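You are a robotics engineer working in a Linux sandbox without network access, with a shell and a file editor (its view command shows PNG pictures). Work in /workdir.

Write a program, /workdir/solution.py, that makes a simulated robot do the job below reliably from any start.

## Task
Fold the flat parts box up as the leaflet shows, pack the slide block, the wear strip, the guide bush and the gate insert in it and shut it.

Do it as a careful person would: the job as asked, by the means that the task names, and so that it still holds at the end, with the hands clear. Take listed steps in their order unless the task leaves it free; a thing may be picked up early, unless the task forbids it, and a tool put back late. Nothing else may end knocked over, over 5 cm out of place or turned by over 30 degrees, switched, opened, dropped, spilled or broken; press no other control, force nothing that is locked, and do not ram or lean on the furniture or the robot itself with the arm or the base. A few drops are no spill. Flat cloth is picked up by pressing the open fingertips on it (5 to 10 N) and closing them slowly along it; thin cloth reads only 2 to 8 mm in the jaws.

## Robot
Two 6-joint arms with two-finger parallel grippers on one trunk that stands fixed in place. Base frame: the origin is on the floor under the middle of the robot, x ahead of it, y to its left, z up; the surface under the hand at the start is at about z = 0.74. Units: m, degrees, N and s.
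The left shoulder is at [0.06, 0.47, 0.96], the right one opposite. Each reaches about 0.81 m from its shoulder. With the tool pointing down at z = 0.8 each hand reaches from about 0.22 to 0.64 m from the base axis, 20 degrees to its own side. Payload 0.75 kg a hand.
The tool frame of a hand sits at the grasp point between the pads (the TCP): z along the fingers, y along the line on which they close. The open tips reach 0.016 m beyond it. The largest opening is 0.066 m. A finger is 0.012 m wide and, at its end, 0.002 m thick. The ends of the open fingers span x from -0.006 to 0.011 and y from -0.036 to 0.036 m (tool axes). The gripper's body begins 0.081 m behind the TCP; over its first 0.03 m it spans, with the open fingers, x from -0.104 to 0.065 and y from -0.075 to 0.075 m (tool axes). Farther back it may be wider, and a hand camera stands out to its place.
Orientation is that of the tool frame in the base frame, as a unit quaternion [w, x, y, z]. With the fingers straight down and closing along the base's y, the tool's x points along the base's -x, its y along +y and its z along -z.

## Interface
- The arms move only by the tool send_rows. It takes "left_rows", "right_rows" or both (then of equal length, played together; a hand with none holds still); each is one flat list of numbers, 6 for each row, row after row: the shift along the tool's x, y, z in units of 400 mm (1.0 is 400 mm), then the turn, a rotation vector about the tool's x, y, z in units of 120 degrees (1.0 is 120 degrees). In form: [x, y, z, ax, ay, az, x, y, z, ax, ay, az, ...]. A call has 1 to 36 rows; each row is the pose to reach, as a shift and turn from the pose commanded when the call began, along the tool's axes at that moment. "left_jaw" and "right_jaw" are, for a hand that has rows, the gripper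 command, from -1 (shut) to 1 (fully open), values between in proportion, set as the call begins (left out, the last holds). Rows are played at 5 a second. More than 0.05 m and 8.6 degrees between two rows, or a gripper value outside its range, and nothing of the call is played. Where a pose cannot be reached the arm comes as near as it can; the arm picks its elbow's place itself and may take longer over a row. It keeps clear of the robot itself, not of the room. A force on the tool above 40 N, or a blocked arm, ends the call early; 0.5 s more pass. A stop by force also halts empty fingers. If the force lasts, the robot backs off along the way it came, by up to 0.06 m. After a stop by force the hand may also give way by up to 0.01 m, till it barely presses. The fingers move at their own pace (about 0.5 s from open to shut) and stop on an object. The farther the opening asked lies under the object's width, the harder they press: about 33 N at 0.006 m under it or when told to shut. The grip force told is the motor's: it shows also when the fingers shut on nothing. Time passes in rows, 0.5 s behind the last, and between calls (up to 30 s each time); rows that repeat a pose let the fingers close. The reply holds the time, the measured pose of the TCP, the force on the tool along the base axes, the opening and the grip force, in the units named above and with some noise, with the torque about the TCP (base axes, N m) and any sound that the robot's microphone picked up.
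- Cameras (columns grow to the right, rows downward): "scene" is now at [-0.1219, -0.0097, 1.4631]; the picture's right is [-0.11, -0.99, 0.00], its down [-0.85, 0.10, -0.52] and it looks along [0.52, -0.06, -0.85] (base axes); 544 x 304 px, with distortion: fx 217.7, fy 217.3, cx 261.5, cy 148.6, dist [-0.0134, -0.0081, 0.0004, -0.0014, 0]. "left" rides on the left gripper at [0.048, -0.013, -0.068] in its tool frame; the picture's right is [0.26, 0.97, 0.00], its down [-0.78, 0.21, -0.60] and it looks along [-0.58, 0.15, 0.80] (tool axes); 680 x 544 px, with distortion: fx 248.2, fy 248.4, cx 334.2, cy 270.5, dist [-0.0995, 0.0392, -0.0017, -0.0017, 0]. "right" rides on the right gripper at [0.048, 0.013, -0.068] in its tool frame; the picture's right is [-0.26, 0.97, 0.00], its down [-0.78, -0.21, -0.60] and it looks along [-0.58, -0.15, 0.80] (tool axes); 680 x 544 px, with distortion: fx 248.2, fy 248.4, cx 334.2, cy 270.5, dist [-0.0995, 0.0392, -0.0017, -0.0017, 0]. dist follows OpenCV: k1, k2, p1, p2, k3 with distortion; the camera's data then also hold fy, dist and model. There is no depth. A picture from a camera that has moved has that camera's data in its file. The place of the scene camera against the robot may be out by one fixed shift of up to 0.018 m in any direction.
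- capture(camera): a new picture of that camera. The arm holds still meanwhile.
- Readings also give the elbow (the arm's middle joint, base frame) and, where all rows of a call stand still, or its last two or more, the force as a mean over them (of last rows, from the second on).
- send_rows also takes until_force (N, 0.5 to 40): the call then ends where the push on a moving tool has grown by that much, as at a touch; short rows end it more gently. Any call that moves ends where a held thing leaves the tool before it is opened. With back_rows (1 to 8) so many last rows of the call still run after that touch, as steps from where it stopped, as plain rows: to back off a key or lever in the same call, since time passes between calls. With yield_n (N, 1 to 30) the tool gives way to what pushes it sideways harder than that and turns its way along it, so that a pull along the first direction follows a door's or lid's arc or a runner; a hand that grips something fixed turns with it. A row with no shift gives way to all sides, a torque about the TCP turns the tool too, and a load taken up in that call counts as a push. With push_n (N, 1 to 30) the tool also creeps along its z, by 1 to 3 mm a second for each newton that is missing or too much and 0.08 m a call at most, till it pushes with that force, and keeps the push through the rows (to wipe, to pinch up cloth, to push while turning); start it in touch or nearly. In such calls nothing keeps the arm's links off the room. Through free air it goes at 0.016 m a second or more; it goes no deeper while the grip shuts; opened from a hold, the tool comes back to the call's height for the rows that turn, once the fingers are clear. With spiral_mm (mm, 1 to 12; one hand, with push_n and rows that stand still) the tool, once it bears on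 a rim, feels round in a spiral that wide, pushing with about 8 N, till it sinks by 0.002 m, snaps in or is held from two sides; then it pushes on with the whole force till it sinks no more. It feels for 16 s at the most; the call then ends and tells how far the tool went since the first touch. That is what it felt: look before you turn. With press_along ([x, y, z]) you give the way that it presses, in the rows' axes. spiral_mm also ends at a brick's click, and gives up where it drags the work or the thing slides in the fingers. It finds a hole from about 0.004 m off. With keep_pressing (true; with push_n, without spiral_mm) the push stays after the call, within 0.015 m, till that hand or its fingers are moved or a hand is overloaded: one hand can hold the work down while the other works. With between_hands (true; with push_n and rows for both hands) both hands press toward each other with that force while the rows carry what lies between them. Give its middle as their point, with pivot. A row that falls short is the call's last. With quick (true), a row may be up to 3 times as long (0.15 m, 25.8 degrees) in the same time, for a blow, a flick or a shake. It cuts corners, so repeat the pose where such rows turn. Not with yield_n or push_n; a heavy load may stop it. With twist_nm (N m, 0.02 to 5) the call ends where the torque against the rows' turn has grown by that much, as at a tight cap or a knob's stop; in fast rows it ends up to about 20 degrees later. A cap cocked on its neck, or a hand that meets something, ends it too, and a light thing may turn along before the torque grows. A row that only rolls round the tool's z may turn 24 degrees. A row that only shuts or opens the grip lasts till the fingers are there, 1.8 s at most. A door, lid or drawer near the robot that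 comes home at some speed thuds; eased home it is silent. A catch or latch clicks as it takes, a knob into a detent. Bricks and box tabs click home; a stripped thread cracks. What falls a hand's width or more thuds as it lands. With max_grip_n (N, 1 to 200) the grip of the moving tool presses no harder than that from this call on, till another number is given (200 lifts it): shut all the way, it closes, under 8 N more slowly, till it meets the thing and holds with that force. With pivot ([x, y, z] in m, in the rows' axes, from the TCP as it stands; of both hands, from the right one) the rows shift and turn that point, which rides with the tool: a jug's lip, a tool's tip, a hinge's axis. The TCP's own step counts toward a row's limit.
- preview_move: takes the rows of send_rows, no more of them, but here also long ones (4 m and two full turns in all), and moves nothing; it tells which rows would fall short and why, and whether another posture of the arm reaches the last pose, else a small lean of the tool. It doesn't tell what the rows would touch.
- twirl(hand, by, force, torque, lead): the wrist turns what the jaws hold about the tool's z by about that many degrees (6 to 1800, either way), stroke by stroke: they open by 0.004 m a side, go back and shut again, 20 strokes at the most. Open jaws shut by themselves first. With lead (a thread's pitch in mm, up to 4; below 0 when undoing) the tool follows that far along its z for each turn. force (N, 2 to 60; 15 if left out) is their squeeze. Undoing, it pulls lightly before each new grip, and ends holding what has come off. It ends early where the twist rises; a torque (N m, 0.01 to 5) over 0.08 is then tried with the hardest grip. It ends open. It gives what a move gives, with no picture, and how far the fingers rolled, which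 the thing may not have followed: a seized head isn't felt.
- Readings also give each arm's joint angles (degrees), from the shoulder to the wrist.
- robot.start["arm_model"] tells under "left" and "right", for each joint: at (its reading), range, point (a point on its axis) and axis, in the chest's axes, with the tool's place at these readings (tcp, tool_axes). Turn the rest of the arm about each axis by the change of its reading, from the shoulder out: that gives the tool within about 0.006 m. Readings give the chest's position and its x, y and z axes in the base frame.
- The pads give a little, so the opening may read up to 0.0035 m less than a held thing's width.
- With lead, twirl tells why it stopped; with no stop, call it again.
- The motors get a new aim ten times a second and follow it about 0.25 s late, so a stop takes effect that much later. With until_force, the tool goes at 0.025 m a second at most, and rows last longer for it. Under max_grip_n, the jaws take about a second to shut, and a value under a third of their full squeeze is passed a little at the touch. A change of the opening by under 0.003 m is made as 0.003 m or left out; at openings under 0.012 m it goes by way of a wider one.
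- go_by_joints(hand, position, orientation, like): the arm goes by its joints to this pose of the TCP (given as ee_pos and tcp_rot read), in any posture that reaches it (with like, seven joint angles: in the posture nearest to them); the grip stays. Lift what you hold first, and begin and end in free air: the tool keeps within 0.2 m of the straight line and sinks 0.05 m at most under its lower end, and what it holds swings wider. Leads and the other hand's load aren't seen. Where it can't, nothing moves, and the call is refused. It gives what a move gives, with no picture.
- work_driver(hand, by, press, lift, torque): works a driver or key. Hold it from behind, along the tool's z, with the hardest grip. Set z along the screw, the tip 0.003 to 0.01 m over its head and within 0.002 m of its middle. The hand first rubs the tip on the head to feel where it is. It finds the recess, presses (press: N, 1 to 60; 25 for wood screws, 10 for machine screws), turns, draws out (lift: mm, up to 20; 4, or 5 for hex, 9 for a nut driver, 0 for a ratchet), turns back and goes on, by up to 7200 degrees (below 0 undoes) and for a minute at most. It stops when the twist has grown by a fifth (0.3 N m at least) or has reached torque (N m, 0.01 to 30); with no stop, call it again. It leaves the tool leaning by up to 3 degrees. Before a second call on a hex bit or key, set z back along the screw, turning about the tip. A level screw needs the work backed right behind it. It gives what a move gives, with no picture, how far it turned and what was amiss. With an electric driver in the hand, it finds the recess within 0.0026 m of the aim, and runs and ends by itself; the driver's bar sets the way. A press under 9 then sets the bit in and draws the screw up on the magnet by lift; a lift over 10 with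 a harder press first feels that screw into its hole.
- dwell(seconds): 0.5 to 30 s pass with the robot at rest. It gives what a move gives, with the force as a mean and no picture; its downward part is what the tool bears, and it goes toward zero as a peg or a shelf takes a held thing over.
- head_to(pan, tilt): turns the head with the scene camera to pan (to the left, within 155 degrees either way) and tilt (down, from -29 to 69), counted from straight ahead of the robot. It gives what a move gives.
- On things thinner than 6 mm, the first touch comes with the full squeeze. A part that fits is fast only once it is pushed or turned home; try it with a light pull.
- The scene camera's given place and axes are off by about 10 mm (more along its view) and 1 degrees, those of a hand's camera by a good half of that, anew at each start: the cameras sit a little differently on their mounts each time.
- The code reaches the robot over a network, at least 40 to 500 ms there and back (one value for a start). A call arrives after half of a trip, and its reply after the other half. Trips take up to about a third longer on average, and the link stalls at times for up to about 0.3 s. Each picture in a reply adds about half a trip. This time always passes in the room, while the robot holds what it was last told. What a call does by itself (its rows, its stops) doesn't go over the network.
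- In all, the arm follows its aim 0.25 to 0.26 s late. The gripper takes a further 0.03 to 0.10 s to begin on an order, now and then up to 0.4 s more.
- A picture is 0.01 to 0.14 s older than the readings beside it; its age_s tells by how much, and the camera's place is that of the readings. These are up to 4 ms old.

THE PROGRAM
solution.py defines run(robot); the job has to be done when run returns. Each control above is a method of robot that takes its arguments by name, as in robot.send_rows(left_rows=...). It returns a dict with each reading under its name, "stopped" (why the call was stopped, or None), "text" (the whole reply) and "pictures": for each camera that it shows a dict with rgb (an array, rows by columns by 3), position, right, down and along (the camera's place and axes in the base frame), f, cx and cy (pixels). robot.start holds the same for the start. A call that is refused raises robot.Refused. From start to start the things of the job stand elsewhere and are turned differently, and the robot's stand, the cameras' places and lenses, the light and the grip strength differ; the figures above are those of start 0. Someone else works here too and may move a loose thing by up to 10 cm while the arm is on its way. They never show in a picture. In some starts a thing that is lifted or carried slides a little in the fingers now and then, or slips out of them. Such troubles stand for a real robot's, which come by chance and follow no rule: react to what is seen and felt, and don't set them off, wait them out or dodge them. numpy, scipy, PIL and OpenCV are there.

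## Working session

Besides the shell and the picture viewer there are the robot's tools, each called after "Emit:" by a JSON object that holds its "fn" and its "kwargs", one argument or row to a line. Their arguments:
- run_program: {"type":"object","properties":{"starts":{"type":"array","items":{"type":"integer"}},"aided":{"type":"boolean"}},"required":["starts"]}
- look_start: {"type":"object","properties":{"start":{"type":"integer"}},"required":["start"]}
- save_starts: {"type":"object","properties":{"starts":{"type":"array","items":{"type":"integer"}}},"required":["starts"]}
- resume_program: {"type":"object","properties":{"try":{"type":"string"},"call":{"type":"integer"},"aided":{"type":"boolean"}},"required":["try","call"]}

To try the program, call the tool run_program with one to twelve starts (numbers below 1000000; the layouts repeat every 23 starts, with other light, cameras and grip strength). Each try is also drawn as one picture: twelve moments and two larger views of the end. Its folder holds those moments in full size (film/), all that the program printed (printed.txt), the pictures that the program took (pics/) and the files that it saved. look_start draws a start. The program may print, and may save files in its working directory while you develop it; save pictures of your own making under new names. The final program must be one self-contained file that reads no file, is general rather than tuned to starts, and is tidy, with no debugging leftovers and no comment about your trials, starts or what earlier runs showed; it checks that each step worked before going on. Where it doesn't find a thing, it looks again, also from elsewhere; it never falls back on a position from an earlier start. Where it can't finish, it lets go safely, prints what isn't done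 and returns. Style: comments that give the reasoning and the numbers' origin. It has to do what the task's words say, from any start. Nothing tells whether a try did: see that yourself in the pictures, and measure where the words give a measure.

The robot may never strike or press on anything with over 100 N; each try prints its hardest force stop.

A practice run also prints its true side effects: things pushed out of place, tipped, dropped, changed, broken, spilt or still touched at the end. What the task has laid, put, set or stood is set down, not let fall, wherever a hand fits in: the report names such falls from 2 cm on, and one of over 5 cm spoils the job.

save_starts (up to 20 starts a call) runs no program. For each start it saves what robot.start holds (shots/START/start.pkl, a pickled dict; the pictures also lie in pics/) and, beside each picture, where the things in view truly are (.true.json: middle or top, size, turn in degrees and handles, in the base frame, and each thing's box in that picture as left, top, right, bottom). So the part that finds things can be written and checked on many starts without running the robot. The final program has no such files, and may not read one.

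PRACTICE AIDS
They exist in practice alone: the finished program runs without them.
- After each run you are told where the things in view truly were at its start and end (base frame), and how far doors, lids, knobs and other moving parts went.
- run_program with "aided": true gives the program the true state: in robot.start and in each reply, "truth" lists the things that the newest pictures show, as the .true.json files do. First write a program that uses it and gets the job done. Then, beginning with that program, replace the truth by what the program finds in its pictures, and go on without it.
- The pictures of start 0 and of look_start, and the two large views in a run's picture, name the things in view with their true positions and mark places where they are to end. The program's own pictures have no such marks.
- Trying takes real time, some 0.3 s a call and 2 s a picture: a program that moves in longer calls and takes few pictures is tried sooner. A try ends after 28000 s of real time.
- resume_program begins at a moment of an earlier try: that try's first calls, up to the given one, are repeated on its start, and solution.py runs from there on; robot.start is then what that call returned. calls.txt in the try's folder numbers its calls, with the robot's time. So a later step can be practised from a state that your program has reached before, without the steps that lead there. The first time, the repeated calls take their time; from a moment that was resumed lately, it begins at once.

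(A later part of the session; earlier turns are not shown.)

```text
truly, parts that move: flat parts box back wall turns from 90 (shut) to 0 (open) degrees: -0 at the start, -2.9 to 90.5 on the way, 87.4 at the end; flat parts box left side turns from 90 (shut) to 0 (open) degrees: 0 at the start, 0 to 147 on the way, 89.2 at the end; flat parts box right side turns from 90 (shut) to 0 (open) degrees: 0 at the start, 0 to 147.7 on the way, 89.2 at the end; flat parts box left back ear turns from 90 (shut) to 0 (open) degrees: 0 at the start, -21.4 to 158.6 on the way, 89.4 at the end; flat parts box right back ear turns from 90 (shut) to 0 (open) degrees: 0 at the start, -23.1 to 155.2 on the way, 89.6 at the end; flat parts box front wall turns from 90 (shut) to 0 (open) degrees: -0 at the start, -1.1 to 90.7 on the way, 89.5 at the end; flat parts box lid turns from 90 (shut) to 0 (open) degrees: -0 at the start, -2.3 to 92.6 on the way, 92.6 at the end; flat parts box wall top turns from 90 (shut) to 0 (open) degrees: -0 at the start, -0 to 82.5 on the way, 81.4 at the end
mishap: stopped in row 3 (right hand): the force on the tool passed its limit at 40 N (the readings are from after the stop); the commanded pose is now the measured one
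mishap: stopped in row 6 (right hand): the held thing left the tool; the commanded pose is now the measured one
mishap: stopped in row 6 (right hand): the held thing left the tool; the commanded pose is now the measured one
The box is folded, packed and shut.

start 206: the program ran to its end; ended at 1855 s after 965 calls; force stops 0; side effects: none; picture: runs/084_start206/film.png
truly, at the start (base frame, m): flat parts box middle [0.38, -0.129, 0.741], turned -104.0 degrees; slide block middle [0.464, 0.238, 0.761], turned -55.0 degrees; flat parts box inside top [0.382, -0.129, 0.743], turned -104.0 degrees; wear strip middle [0.445, 0.112, 0.76], turned -55.0 degrees; guide bush middle [0.516, 0.162, 0.761], turned -55.0 degrees; gate insert middle [0.393, 0.188, 0.76], turned -55.0 degrees; flat parts box back wall middle [0.474, -0.152, 0.741], turned to -0.0 degrees (shut 90.0, open 0.0); flat parts box right side middle [0.353, -0.242, 0.741], turned to 0.0 degrees (shut 90.0, open 0.0); flat parts box front wall middle [0.287, -0.106, 0.741], turned to -0.0 degrees (shut 90.0, open 0.0); flat parts box right back ear middle [0.446, -0.264, 0.741], turned to 0.0 degrees (shut 90.0, open 0.0); flat parts box wall top middle [0.26, -0.099, 0.741], turned to -0.0 degrees (shut 90.0, open 0.0); flat parts box right front ear middle [0.258, -0.219, 0.741], turned to -0.0 degrees (shut 90.0, open 0.0); flat parts box left side middle [0.408, -0.016, 0.741], turned to 0.0 degrees (shut 90.0, open 0.0); flat parts box left back ear middle [0.501, -0.039, 0.741], turned to 0.0 degrees (shut 90.0, open 0.0); flat parts box inner wall middle [0.233, -0.093, 0.741], turned to 0.0 degrees (shut 90.0, open 0.0); flat parts box lid middle [0.562, -0.173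, 0.741], turned to 0.0 degrees (shut 90.0, open 0.0)
truly, at the end (base frame, m): flat parts box middle [0.34, -0.108, 0.741], turned -156.0 degrees; slide block middle [0.386, -0.123, 0.752], turned -65.0 degrees; flat parts box inside top [0.341, -0.11, 0.743], turned -156.0 degrees; wear strip middle [0.32, -0.15, 0.751], turned -65.0 degrees; guide bush middle [0.361, -0.072, 0.752], turned 29.0 degrees; gate insert middle [0.295, -0.095, 0.751], turned 24.0 degrees; flat parts box right back ear middle [0.31, -0.197, 0.766], turned to 89.5 degrees (shut 90.0, open 0.0); grey kit board middle [0.447, 0.171, 0.746], turned -55.0 degrees; flat parts box back wall middle [0.37, -0.175, 0.766], turned to 87.4 degrees (shut 90.0, open 0.0); flat parts box right lid wing middle [0.262, -0.149, 0.772], turned to 87.7 degrees (shut 90.0, open 0.0); flat parts box right side middle [0.256, -0.146, 0.766], turned to 89.3 degrees (shut 90.0, open 0.0); flat parts box lid middle [0.343, -0.115, 0.79], turned to 92.8 degrees (shut 90.0, open 0.0); blue t-shirt middle [0.543, -0.621, 0.786], its own corners (two of the hem, then the upper outer ends) [[0.586, -0.523, 0.742], [0.567, -0.555, 0.741], [0.503, -0.524, 0.77], [0.517, -0.525, 0.744]], the middle of its top edge [0.522, -0.68, 0.819], 12% lying open; flat parts box left back ear middle [0.427, -0.144, 0.766], turned to 89.6 degrees (shut 90.0, open 0.0)
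truly, parts that move: flat parts box back wall turns from 90 (shut) to 0 (open) degrees: -0 at the start, -1.3 to 90.5 on the way, 87.4 at the end; flat parts box right side turns from 90 (shut) to 0 (open) degrees: 0 at the start, 0 to 147.6 on the way, 89.3 at the end; flat parts box front wall turns from 90 (shut) to 0 (open) degrees: -0 at the start, -1.1 to 90.7 on the way, 89.5 at the end; flat parts box right back ear turns from 90 (shut) to 0 (open) degrees: 0 at the start, -23.8 to 157.9 on the way, 89.5 at the end; flat parts box wall top turns from 90 (shut) to 0 (open) degrees: -0 at the start, -0.2 to 82.2 on the way, 80.4 at the end; flat parts box right front ear turns from 90 (shut) to 0 (open) degrees: -0 at the start, -23.6 to 157.4 on the way, 89.6 at the end; flat parts box left side turns from 90 (shut) to 0 (open) degrees: 0 at the start, 0 to 145.9 on the way, 89.3 at the end; flat parts box left back ear turns from 90 (shut) to 0 (open) degrees: 0 at the start, -19.8 to 158.8 on the way, 89.6 at the end
The box is folded, packed and shut.

start 207: the program ran to its end; ended at 1666 s after 1014 calls; force stops 0; side effects: none; picture: runs/084_start207/film.png
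truly, at the start (base frame, m): flat parts box middle [0.352, -0.146, 0.741], turned -98.0 degrees; slide block middle [0.473, 0.059, 0.761], turned 160.0 degrees; flat parts box inside top [0.354, -0.146, 0.743], turned -98.0 degrees; wear strip middle [0.417, 0.172, 0.76], turned 160.0 degrees; guide bush middle [0.387, 0.091, 0.761], turned 160.0 degrees; gate insert middle [0.503, 0.14, 0.76], turned 160.0 degrees; flat parts box front wall middle [0.257, -0.132, 0.741], turned to -0.0 degrees (shut 90.0, open 0.0); flat parts box left side middle [0.369, -0.031, 0.741], turned to 0.0 degrees (shut 90.0, open 0.0); flat parts box wall top middle [0.23, -0.128, 0.741], turned to -0.0 degrees (shut 90.0, open 0.0); grey kit board middle [0.449, 0.123, 0.746], turned 160.0 degrees; flat parts box left front ear middle [0.272, -0.017, 0.741], turned to -0.0 degrees (shut 90.0, open 0.0); flat parts box back wall middle [0.448, -0.159, 0.741], turned to -0.0 degrees (shut 90.0, open 0.0); flat parts box inner wall middle [0.202, -0.124, 0.741], turned to 0.0 degrees (shut 90.0, open 0.0); flat parts box left back ear middle [0.464, -0.045, 0.741], turned to 0.0 degrees (shut 90.0, open 0.0); flat parts box right side middle [0.336, -0.261, 0.741], turned to 0.0 degrees (shut 90.0, open 0.0); flat parts box right front ear middle [0.239, -0.247, 0.741], turned to -0.0 degrees (shut 90.0, open 0.0)
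truly, at the end (base frame, m): flat parts box middle [0.341, -0.107, 0.741], turned -155.0 degrees; slide block middle [0.385, -0.117, 0.752], turned 25.0 degrees; flat parts box inside top [0.342, -0.109, 0.743], turned -155.0 degrees; wear strip middle [0.323, -0.152, 0.751], turned 115.0 degrees; guide bush middle [0.362, -0.072, 0.752], turned -145.0 degrees; gate insert middle [0.298, -0.1, 0.751], turned -155.0 degrees; flat parts box right back ear middle [0.312, -0.197, 0.766], turned to 89.6 degrees (shut 90.0, open 0.0); flat parts box back wall middle [0.372, -0.173, 0.766], turned to 87.4 degrees (shut 90.0, open 0.0); grey kit board middle [0.449, 0.123, 0.746], turned 160.0 degrees; flat parts box right lid wing middle [0.265, -0.148, 0.772], turned to 92.3 degrees (shut 90.0, open 0.0); flat parts box right side middle [0.258, -0.146, 0.766], turned to 89.2 degrees (shut 90.0, open 0.0); flat parts box lid middle [0.344, -0.114, 0.79], turned to 92.7 degrees (shut 90.0, open 0.0); flat parts box left back ear middle [0.428, -0.142, 0.766], turned to 89.6 degrees (shut 90.0, open 0.0); blue t-shirt middle [0.543, -0.671, 0.786], its own corners (two of the hem, then the upper outer ends) [[0.586, -0.573, 0.742], [0.567, -0.605, 0.741], [0.503, -0.574, 0.771], [0.517, -0.575, 0.744]], the middle of its top edge [0.522, -0.73, 0.819], 12% lying open
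truly, parts that move: flat parts box front wall turns from 90 (shut) to 0 (open) degrees: -0 at the start, -1.1 to 90.7 on the way, 89.5 at the end; flat parts box left side turns from 90 (shut) to 0 (open) degrees: 0 at the start, 0 to 146.6 on the way, 89.2 at the end; flat parts box wall top turns from 90 (shut) to 0 (open) degrees: -0 at the start, -1.1 to 83.1 on the way, 81.1 at the end; flat parts box left front ear turns from 90 (shut) to 0 (open) degrees: -0 at the start, -19.8 to 159.9 on the way, 89.6 at the end; flat parts box back wall turns from 90 (shut) to 0 (open) degrees: -0 at the start, -1.3 to 90.5 on the way, 87.4 at the end; flat parts box inner wall turns from 90 (shut) to 0 (open) degrees: 0 at the start, -0.2 to 140.4 on the way, 98 at the end; flat parts box left back ear turns from 90 (shut) to 0 (open) degrees: 0 at the start, -19.9 to 158.1 on the way, 89.6 at the end; flat parts box right side turns from 90 (shut) to 0 (open) degrees: 0 at the start, 0 to 147.1 on the way, 89.2 at the end
mishap: stopped in row 10 (right hand): the held thing left the tool; the commanded pose is now the measured one
mishap: the gate insert is not in the jaws
The box is folded, packed and shut.

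start 208: the program ran to its end; ended at 1499 s after 954 calls; force stops 0; side effects: none; picture: runs/084_start208/film.png
truly, at the start (base frame, m): flat parts box middle [0.305, -0.108, 0.741], turned -106.0 degrees; slide block middle [0.406, 0.195, 0.761], turned -115.0 degrees; flat parts box inside top [0.306, -0.109, 0.743], turned -106.0 degrees; wear strip middle [0.289, 0.149, 0.76], turned -115.0 degrees; guide bush middle [0.367, 0.112, 0.761], turned -115.0 degrees; gate insert middle [0.328, 0.232, 0.76], turned -115.0 degrees; flat parts box left side middle [0.338, 0.003, 0.741], turned to 0.0 degrees (shut 90.0, open 0.0); flat parts box left back ear middle [0.429, -0.024, 0.741], turned to 0.0 degrees (shut 90.0, open 0.0); flat parts box back wall middle [0.397, -0.136, 0.741], turned to -0.0 degrees (shut 90.0, open 0.0); flat parts box left front ear middle [0.244, 0.031, 0.741], turned to -0.0 degrees (shut 90.0, open 0.0); flat parts box front wall middle [0.212, -0.081, 0.741], turned to -0.0 degrees (shut 90.0, open 0.0); flat parts box left lid wing middle [0.517, -0.061, 0.741], turned to 0.0 degrees (shut 90.0, open 0.0); flat parts box lid middle [0.484, -0.161, 0.741], turned to -0.0 degrees (shut 90.0, open 0.0); grey kit board middle [0.34, 0.177, 0.746], turned -115.0 degrees; flat parts box right side middle [0.272, -0.22, 0.741], turned to 0.0 degrees (shut 90.0, open 0.0); flat parts box right back ear middle [0.364, -0.247, 0.741], turned to 0.0 degrees (shut 90.0, open 0.0)
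truly, at the end (base frame, m): flat parts box middle [0.326, -0.099, 0.741], turned -155.0 degrees; slide block middle [0.372, -0.11, 0.752], turned -64.0 degrees; flat parts box inside top [0.327, -0.101, 0.743], turned -155.0 degrees; wear strip middle [0.307, -0.139, 0.751], turned -64.0 degrees; guide bush middle [0.347, -0.061, 0.752], turned -60.0 degrees; gate insert middle [0.283, -0.091, 0.751], turned -64.0 degrees; grey kit board middle [0.34, 0.177, 0.746], turned -115.0 degrees; flat parts box right back ear middle [0.298, -0.189, 0.766], turned to 89.5 degrees (shut 90.0, open 0.0); flat parts box back wall middle [0.357, -0.165, 0.766], turned to 87.6 degrees (shut 90.0, open 0.0); flat parts box right lid wing middle [0.251, -0.141, 0.769], turned to 93.6 degrees (shut 90.0, open 0.0); flat parts box right side middle [0.244, -0.139, 0.766], turned to 89.8 degrees (shut 90.0, open 0.0); flat parts box lid middle [0.329, -0.106, 0.787], turned to 95.2 degrees (shut 90.0, open 0.0); flat parts box left back ear middle [0.413, -0.134, 0.766], turned to 89.7 degrees (shut 90.0, open 0.0); blue t-shirt middle [0.544, -0.621, 0.786], its own corners (two of the hem, then the upper outer ends) [[0.586, -0.523, 0.742], [0.568, -0.555, 0.741], [0.504, -0.524, 0.771], [0.518, -0.525, 0.744]], the middle of its top edge [0.522, -0.68, 0.819], 12% lying open
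truly, parts that move: flat parts box left side turns from 90 (shut) to 0 (open) degrees: 0 at the start, 0 to 144.9 on the way, 89.8 at the end; flat parts box left back ear turns from 90 (shut) to 0 (open) degrees: 0 at the start, -17.3 to 160 on the way, 89.7 at the end; flat parts box back wall turns from 90 (shut) to 0 (open) degrees: -0 at the start, -1.2 to 90.5 on the way, 87.6 at the end; flat parts box left front ear turns from 90 (shut) to 0 (open) degrees: -0 at the start, -17.1 to 159.5 on the way, 89.6 at the end; flat parts box front wall turns from 90 (shut) to 0 (open) degrees: -0 at the start, -1.2 to 90.7 on the way, 89.6 at the end; flat parts box left lid wing turns from 90 (shut) to 0 (open) degrees: 0 at the start, 0 to 162.8 on the way, 89 at the end; flat parts box lid turns from 90 (shut) to 0 (open) degrees: -0 at the start, -0.3 to 95.3 on the way, 95.2 at the end; flat parts box right side turns from 90 (shut) to 0 (open) degrees: 0 at the start, 0 to 146.1 on the way, 89.8 at the end
The box is folded, packed and shut.

start 209: the program ran to its end; ended at 1481 s after 982 calls; force stops 0; side effects: none; picture: runs/084_start209/film.png
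truly, at the start (base frame, m): flat parts box middle [0.43, -0.099, 0.741], turned 174.0 degrees; slide block middle [0.47, 0.193, 0.761], turned -179.0 degrees; flat parts box inside top [0.43, -0.101, 0.743], turned 174.0 degrees; wear strip middle [0.376, 0.278, 0.76], turned -179.0 degrees; guide bush middle [0.378, 0.191, 0.761], turned -179.0 degrees; gate insert middle [0.468, 0.28, 0.76], turned -179.0 degrees; grey kit board middle [0.424, 0.244, 0.746], turned -179.0 degrees; flat parts box right side middle [0.315, -0.087, 0.741], turned to 0.0 degrees (shut 90.0, open 0.0); flat parts box right back ear middle [0.305, -0.182, 0.741], turned to 0.0 degrees (shut 90.0, open 0.0); flat parts box right front ear middle [0.326, 0.01, 0.741], turned to -0.0 degrees (shut 90.0, open 0.0); flat parts box back wall middle [0.42, -0.195, 0.741], turned to -0.0 degrees (shut 90.0, open 0.0); flat parts box front wall middle [0.441, -0.004, 0.741], turned to -0.0 degrees (shut 90.0, open 0.0); flat parts box wall top middle [0.444, 0.024, 0.741], turned to -0.0 degrees (shut 90.0, open 0.0); flat parts box inner wall middle [0.447, 0.051, 0.741], turned to -0.0 degrees (shut 90.0, open 0.0); flat parts box right lid wing middle [0.304, -0.277, 0.741], turned to 0.0 degrees (shut 90.0, open 0.0); flat parts box left side middle [0.546, -0.112, 0.741], turned to 0.0 degrees (shut 90.0, open 0.0)
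truly, at the end (base frame, m): flat parts box middle [0.336, -0.103, 0.741], turned -154.0 degrees; slide block middle [0.381, -0.112, 0.752], turned 116.0 degrees; flat parts box inside top [0.337, -0.105, 0.743], turned -154.0 degrees; wear strip middle [0.318, -0.145, 0.751], turned -63.0 degrees; guide bush middle [0.357, -0.063, 0.752], turned -93.0 degrees; gate insert middle [0.296, -0.095, 0.751], turned -63.0 degrees; grey kit board middle [0.424, 0.244, 0.746], turned -179.0 degrees; flat parts box right back ear middle [0.308, -0.193, 0.766], turned to 89.6 degrees (shut 90.0, open 0.0); flat parts box back wall middle [0.368, -0.169, 0.766], turned to 87.5 degrees (shut 90.0, open 0.0); flat parts box right lid wing middle [0.261, -0.145, 0.771], turned to 92.9 degrees (shut 90.0, open 0.0); flat parts box right side middle [0.254, -0.144, 0.766], turned to 89.3 degrees (shut 90.0, open 0.0); blue t-shirt middle [0.543, -0.621, 0.786], its own corners (two of the hem, then the upper outer ends) [[0.586, -0.523, 0.742], [0.567, -0.555, 0.741], [0.503, -0.524, 0.771], [0.517, -0.525, 0.744]], the middle of its top edge [0.522, -0.68, 0.819], 12% lying open; flat parts box lid middle [0.339, -0.11, 0.79], turned to 93.1 degrees (shut 90.0, open 0.0); flat parts box left back ear middle [0.424, -0.137, 0.766], turned to 89.6 degrees (shut 90.0, open 0.0)
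truly, parts that move: flat parts box right side turns from 90 (shut) to 0 (open) degrees: 0 at the start, 0 to 148.3 on the way, 89.3 at the end; flat parts box right back ear turns from 90 (shut) to 0 (open) degrees: 0 at the start, -25.4 to 158.2 on the way, 89.6 at the end; flat parts box right front ear turns from 90 (shut) to 0 (open) degrees: -0 at the start, -25.2 to 159.4 on the way, 89.6 at the end; flat parts box back wall turns from 90 (shut) to 0 (open) degrees: -0 at the start, -1.1 to 90.5 on the way, 87.5 at the end; flat parts box front wall turns from 90 (shut) to 0 (open) degrees: -0 at the start, -0.7 to 90.6 on the way, 89.5 at the end; flat parts box wall top turns from 90 (shut) to 0 (open) degrees: -0 at the start, -0.6 to 83.3 on the way, 81.7 at the end; flat parts box inner wall turns from 90 (shut) to 0 (open) degrees: -0 at the start, -0.3 to 141.7 on the way, 97.4 at the end; flat parts box right lid wing turns from 90 (shut) to 0 (open) degrees: 0 at the start, 0 to 172 on the way, 92.9 at the end
The box is folded, packed and shut.

start 210: the program ran to its end; ended at 1623 s after 948 calls; force stops 0; side effects: none; picture: runs/084_start210/film.png
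truly, at the start (base frame, m): flat parts box middle [0.325, -0.174, 0.741], turned -169.0 degrees; slide block middle [0.336, 0.224, 0.761], turned -7.0 degrees; flat parts box inside top [0.326, -0.175, 0.743], turned -169.0 degrees; wear strip middle [0.417, 0.127, 0.76], turned -7.0 degrees; guide bush middle [0.428, 0.214, 0.761], turned -7.0 degrees; gate insert middle [0.326, 0.138, 0.76], turned -7.0 degrees; grey kit board middle [0.375, 0.168, 0.746], turned -7.0 degrees; flat parts box front wall middle [0.307, -0.079, 0.741], turned to -0.0 degrees (shut 90.0, open 0.0); flat parts box wall top middle [0.302, -0.052, 0.741], turned to -0.0 degrees (shut 90.0, open 0.0); flat parts box inner wall middle [0.297, -0.025, 0.741], turned to -0.0 degrees (shut 90.0, open 0.0); flat parts box left front ear middle [0.421, -0.056, 0.741], turned to -0.0 degrees (shut 90.0, open 0.0); flat parts box left side middle [0.44, -0.152, 0.741], turned to 0.0 degrees (shut 90.0, open 0.0); flat parts box right front ear middle [0.193, -0.1, 0.741], turned to -0.0 degrees (shut 90.0, open 0.0); flat parts box right side middle [0.211, -0.196, 0.741], turned to 0.0 degrees (shut 90.0, open 0.0); flat parts box back wall middle [0.343, -0.268, 0.741], turned to -0.0 degrees (shut 90.0, open 0.0); flat parts box left back ear middle [0.457, -0.246, 0.741], turned to 0.0 degrees (shut 90.0, open 0.0)
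truly, at the end (base frame, m): flat parts box middle [0.329, -0.102, 0.741], turned -155.0 degrees; slide block middle [0.373, -0.111, 0.752], turned -64.0 degrees; flat parts box inside top [0.33, -0.104, 0.743], turned -155.0 degrees; wear strip middle [0.31, -0.142, 0.751], turned -64.0 degrees; guide bush middle [0.349, -0.064, 0.752], turned -42.0 degrees; gate insert middle [0.287, -0.093, 0.751], turned 25.0 degrees; grey kit board middle [0.375, 0.167, 0.746], turned -7.0 degrees; flat parts box right back ear middle [0.3, -0.192, 0.766], turned to 89.6 degrees (shut 90.0, open 0.0); flat parts box back wall middle [0.36, -0.168, 0.766], turned to 87.5 degrees (shut 90.0, open 0.0); flat parts box right lid wing middle [0.253, -0.143, 0.771], turned to 92.2 degrees (shut 90.0, open 0.0); flat parts box right side middle [0.246, -0.142, 0.766], turned to 89.3 degrees (shut 90.0, open 0.0); flat parts box lid middle [0.332, -0.109, 0.789], turned to 93.4 degrees (shut 90.0, open 0.0); flat parts box left back ear middle [0.417, -0.137, 0.766], turned to 89.4 degrees (shut 90.0, open 0.0); blue t-shirt middle [0.543, -0.671, 0.786], its own corners (two of the hem, then the upper outer ends) [[0.586, -0.573, 0.742], [0.567, -0.605, 0.741], [0.503, -0.574, 0.771], [0.518, -0.575, 0.744]], the middle of its top edge [0.522, -0.73, 0.819], 12% lying open
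truly, parts that move: flat parts box front wall turns from 90 (shut) to 0 (open) degrees: -0 at the start, -0.6 to 90.7 on the way, 89.5 at the end; flat parts box wall top turns from 90 (shut) to 0 (open) degrees: -0 at the start, -0.4 to 81.1 on the way, 79.6 at the end; flat parts box inner wall turns from 90 (shut) to 0 (open) degrees: -0 at the start, -0.1 to 140.4 on the way, 99.5 at the end; flat parts box left front ear turns from 90 (shut) to 0 (open) degrees: -0 at the start, -20.3 to 161.9 on the way, 89.6 at the end; flat parts box left side turns from 90 (shut) to 0 (open) degrees: 0 at the start, 0 to 146.8 on the way, 89.7 at the end; flat parts box right front ear turns from 90 (shut) to 0 (open) degrees: -0 at the start, -24.8 to 158.7 on the way, 89.6 at the end; flat parts box right side turns from 90 (shut) to 0 (open) degrees: 0 at the start, 0 to 148.2 on the way, 89.3 at the end; flat parts box back wall turns from 90 (shut) to 0 (open) degrees: -0 at the start, -1.3 to 90.5 on the way, 87.5 at the end
mishap: the wear strip is not in the jaws
The box is folded, packed and shut.

start 211: the program ran to its end; ended at 1819 s after 1039 calls; force stops 0; side effects: none; picture: runs/084_start211/film.png
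truly, at the start (base frame, m): flat parts box middle [0.297, -0.092, 0.741], turned -109.0 degrees; slide block middle [0.428, 0.096, 0.761], turned 103.0 degrees; flat parts box inside top [0.299, -0.092, 0.743], turned -109.0 degrees; wear strip middle [0.492, 0.205, 0.76], turned 103.0 degrees; guide bush middle [0.407, 0.185, 0.761], turned 103.0 degrees; gate insert middle [0.513, 0.116, 0.76], turned 103.0 degrees; flat parts box back wall middle [0.388, -0.122, 0.741], turned to -0.0 degrees (shut 90.0, open 0.0); flat parts box left side middle [0.334, 0.018, 0.741], turned to 0.0 degrees (shut 90.0, open 0.0); flat parts box left back ear middle [0.425, -0.012, 0.741], turned to 0.0 degrees (shut 90.0, open 0.0); flat parts box right side middle [0.26, -0.202, 0.741], turned to 0.0 degrees (shut 90.0, open 0.0); flat parts box right back ear middle [0.35, -0.232, 0.741], turned to 0.0 degrees (shut 90.0, open 0.0); flat parts box front wall middle [0.206, -0.061, 0.741], turned to -0.0 degrees (shut 90.0, open 0.0); flat parts box lid middle [0.474, -0.152, 0.741], turned to -0.0 degrees (shut 90.0, open 0.0); grey kit board middle [0.469, 0.152, 0.746], turned 103.0 degrees; flat parts box left lid wing middle [0.511, -0.053, 0.741], turned to 0.0 degrees (shut 90.0, open 0.0); flat parts box left front ear middle [0.242, 0.05, 0.741], turned to -0.0 degrees (shut 90.0, open 0.0)
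truly, at the end (base frame, m): flat parts box middle [0.345, -0.128, 0.741], turned -154.0 degrees; slide block middle [0.388, -0.135, 0.752], turned 118.0 degrees; flat parts box inside top [0.346, -0.129, 0.743], turned -154.0 degrees; wear strip middle [0.325, -0.168, 0.751], turned 115.0 degrees; guide bush middle [0.364, -0.085, 0.752], turned -170.0 degrees; gate insert middle [0.301, -0.117, 0.751], turned 116.0 degrees; flat parts box right back ear middle [0.318, -0.217, 0.765], turned to 89.5 degrees (shut 90.0, open 0.0); flat parts box back wall middle [0.377, -0.193, 0.766], turned to 87.5 degrees (shut 90.0, open 0.0); flat parts box right lid wing middle [0.27, -0.17, 0.769], turned to 94.5 degrees (shut 90.0, open 0.0); flat parts box right side middle [0.263, -0.168, 0.766], turned to 91.0 degrees (shut 90.0, open 0.0); flat parts box lid middle [0.348, -0.134, 0.788], turned to 94.5 degrees (shut 90.0, open 0.0); grey kit board middle [0.469, 0.152, 0.746], turned 103.0 degrees; flat parts box left back ear middle [0.432, -0.161, 0.765], turned to 89.5 degrees (shut 90.0, open 0.0); blue t-shirt middle [0.543, -0.622, 0.786], its own corners (two of the hem, then the upper outer ends) [[0.586, -0.523, 0.742], [0.567, -0.555, 0.741], [0.503, -0.524, 0.771], [0.517, -0.525, 0.744]], the middle of its top edge [0.522, -0.68, 0.819], 12% lying open; flat parts box right front ear middle [0.259, -0.093, 0.765], turned to 89.6 degrees (shut 90.0, open 0.0); flat parts box wall top middle [0.315, -0.066, 0.791], turned to 79.5 degrees (shut 90.0, open 0.0)
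truly, parts that move: flat parts box back wall turns from 90 (shut) to 0 (open) degrees: -0 at the start, -1.3 to 90.5 on the way, 87.5 at the end; flat parts box left side turns from 90 (shut) to 0 (open) degrees: 0 at the start, 0 to 145.1 on the way, 91.3 at the end; flat parts box left back ear turns from 90 (shut) to 0 (open) degrees: 0 at the start, -17.4 to 161.4 on the way, 89.5 at the end; flat parts box right side turns from 90 (shut) to 0 (open) degrees: 0 at the start, 0 to 147.8 on the way, 91 at the end; flat parts box right back ear turns from 90 (shut) to 0 (open) degrees: 0 at the start, -23.8 to 157.6 on the way, 89.5 at the end; flat parts box front wall turns from 90 (shut) to 0 (open) degrees: -0 at the start, -0.4 to 90.7 on the way, 89.5 at the end; flat parts box lid turns from 90 (shut) to 0 (open) degrees: -0 at the start, -0.3 to 94.5 on the way, 94.5 at the end; flat parts box left lid wing turns from 90 (shut) to 0 (open) degrees: 0 at the start, 0 to 160.2 on the way, 89 at the end
mishap: stopped in row 5 (left hand): the held thing left the tool; the commanded pose is now the measured one
mishap: the lid has come down on a wall
mishap: the lid has come down on a wall
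The box is folded, packed and shut.
```

```bash
cd /workdir; cp solution.py dev/solution_084.py; cp -r src dev/src_084; ls runs/084_start200 runs/084_start200/film; ls -ld --time-style=full-iso runs/084* | awk '{print $7,$9}'
```

```text
runs/084_start200:
calls.txt
film
film.png
pics
printed.txt
solution.py

runs/084_start200/film:
00_0s.png
01_55s.png
02_100s.png
03_160s.png
04_238s.png
05_371s.png
06_566s.png
07_739s.png
08_911s.png
09_1068s.png
10_1331s.png
11_1589s.png
15:53:17.527169584 runs/084_start200
15:52:14.743172404 runs/084_start201
15:52:17.919172261 runs/084_start202
15:53:06.427170083 runs/084_start203
15:55:40.191163177 runs/084_start204
15:51:28.139174497 runs/084_start205
15:56:39.711160504 runs/084_start206
15:54:03.459167522 runs/084_start207
15:53:30.187169016 runs/084_start208
15:53:26.259169192 runs/084_start209
15:53:59.687167691 runs/084_start210
15:56:20.015161389 runs/084_start211
```

View /workdir/runs/084_start211/film.png

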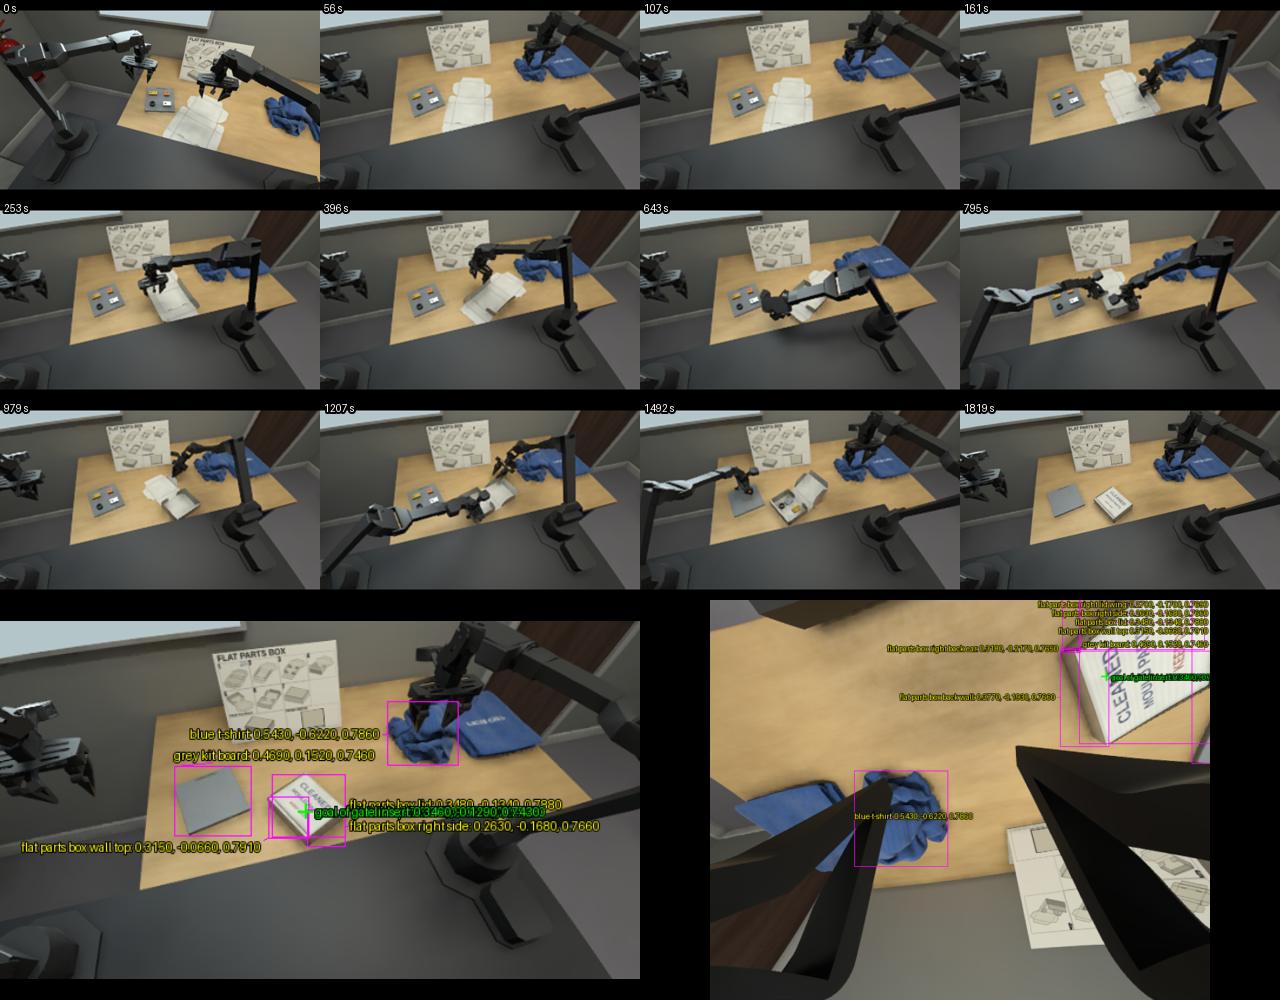

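```bash
cd /workdir; cat > dev/ends.py <<'E'
import sys,glob,cv2,numpy as np
run=sys.argv[1]; tiles=[]
for d in sorted(glob.glob('/workdir/runs/%s_start*'%run)):
    fs=sorted(glob.glob(d+'/pics/*right*.png'),key=lambda f:int(f.split('/')[-1].split('_')[0]))
    im=cv2.imread(fs[-1])[40:340,150:550].copy()
    cv2.putText(im,d.split('start')[-1],(5,20),0,0.7,(0,0,255),2); tiles.append(im)
while len(tiles)%4: tiles.append(0*tiles[0])
cv2.imwrite('/workdir/pics/ends_%s.png'%run,np.vstack([np.hstack(tiles[i:i+4]) for i in range(0,len(tiles),4)]))
E
ls runs/084_start200/pics | tail -4; python3 dev/ends.py 084
```

```text
995_right.json
995_right.png
998_right.json
998_right.png
```

View /workdir/pics/ends_084.png

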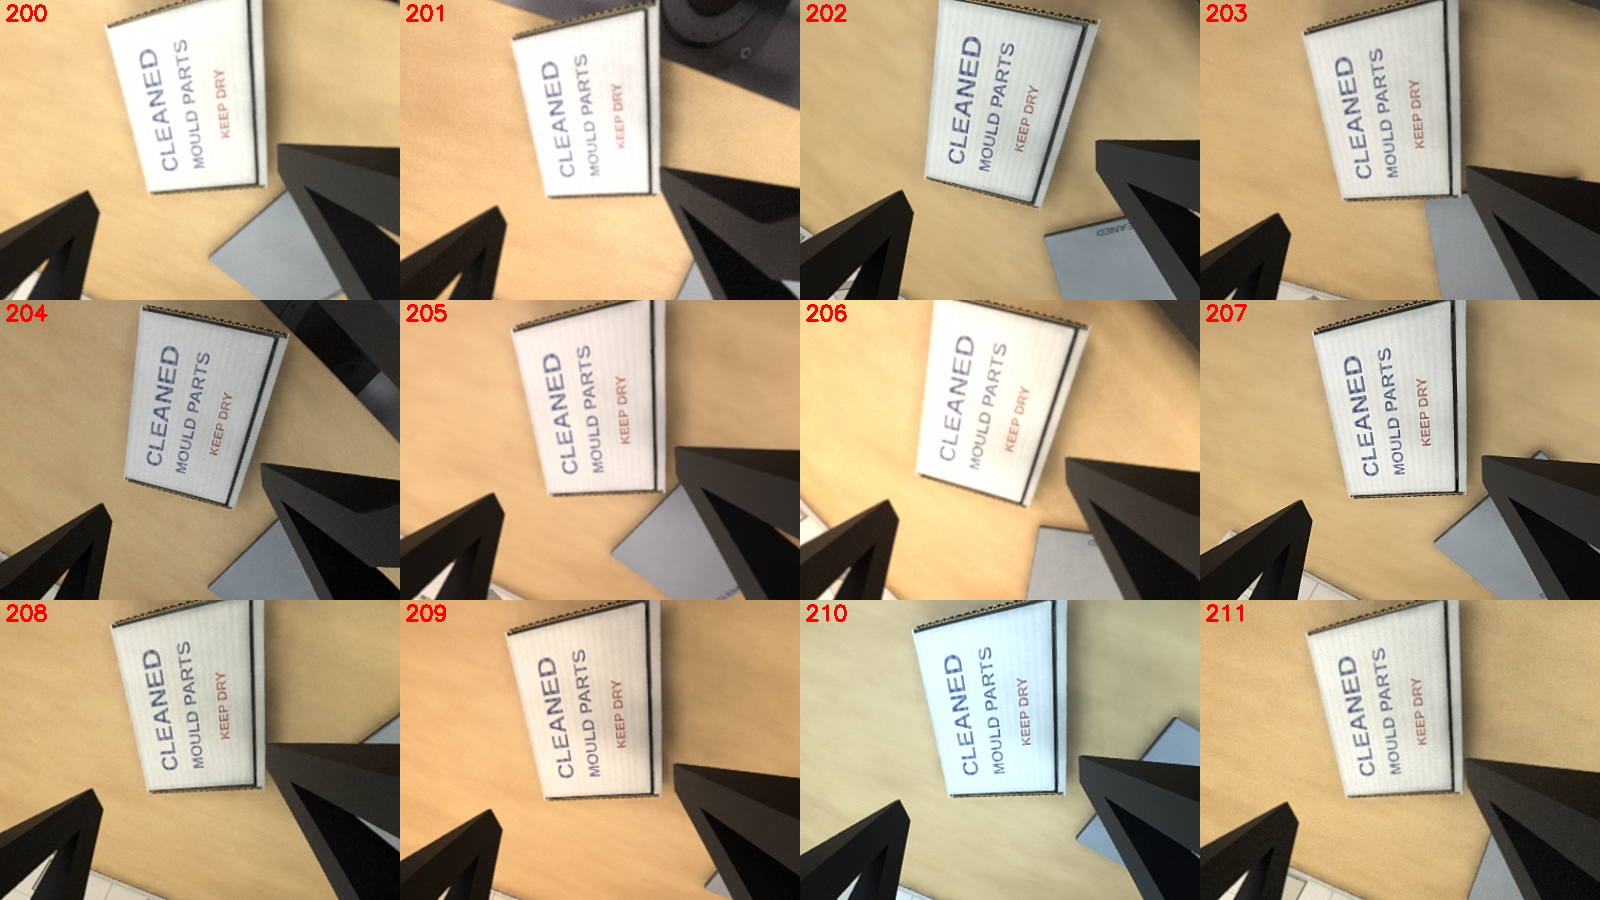

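```bash
cd /workdir; head -5 runs/084_start205/calls.txt | cut -c1-250; for s in 201 203 205 207 210 211; do echo "== $s"; grep -n -i -E "stop|left the" runs/084_start$s/calls.txt | cut -c1-220; done
```

```text
1 1.7 s go_by_joints
2 3.1 s go_by_joints
3 4.3 s head_to
4 4.5 s capture
5 8.2 s go_by_joints
== 201
== 203
== 205
== 207
== 210
== 211
```

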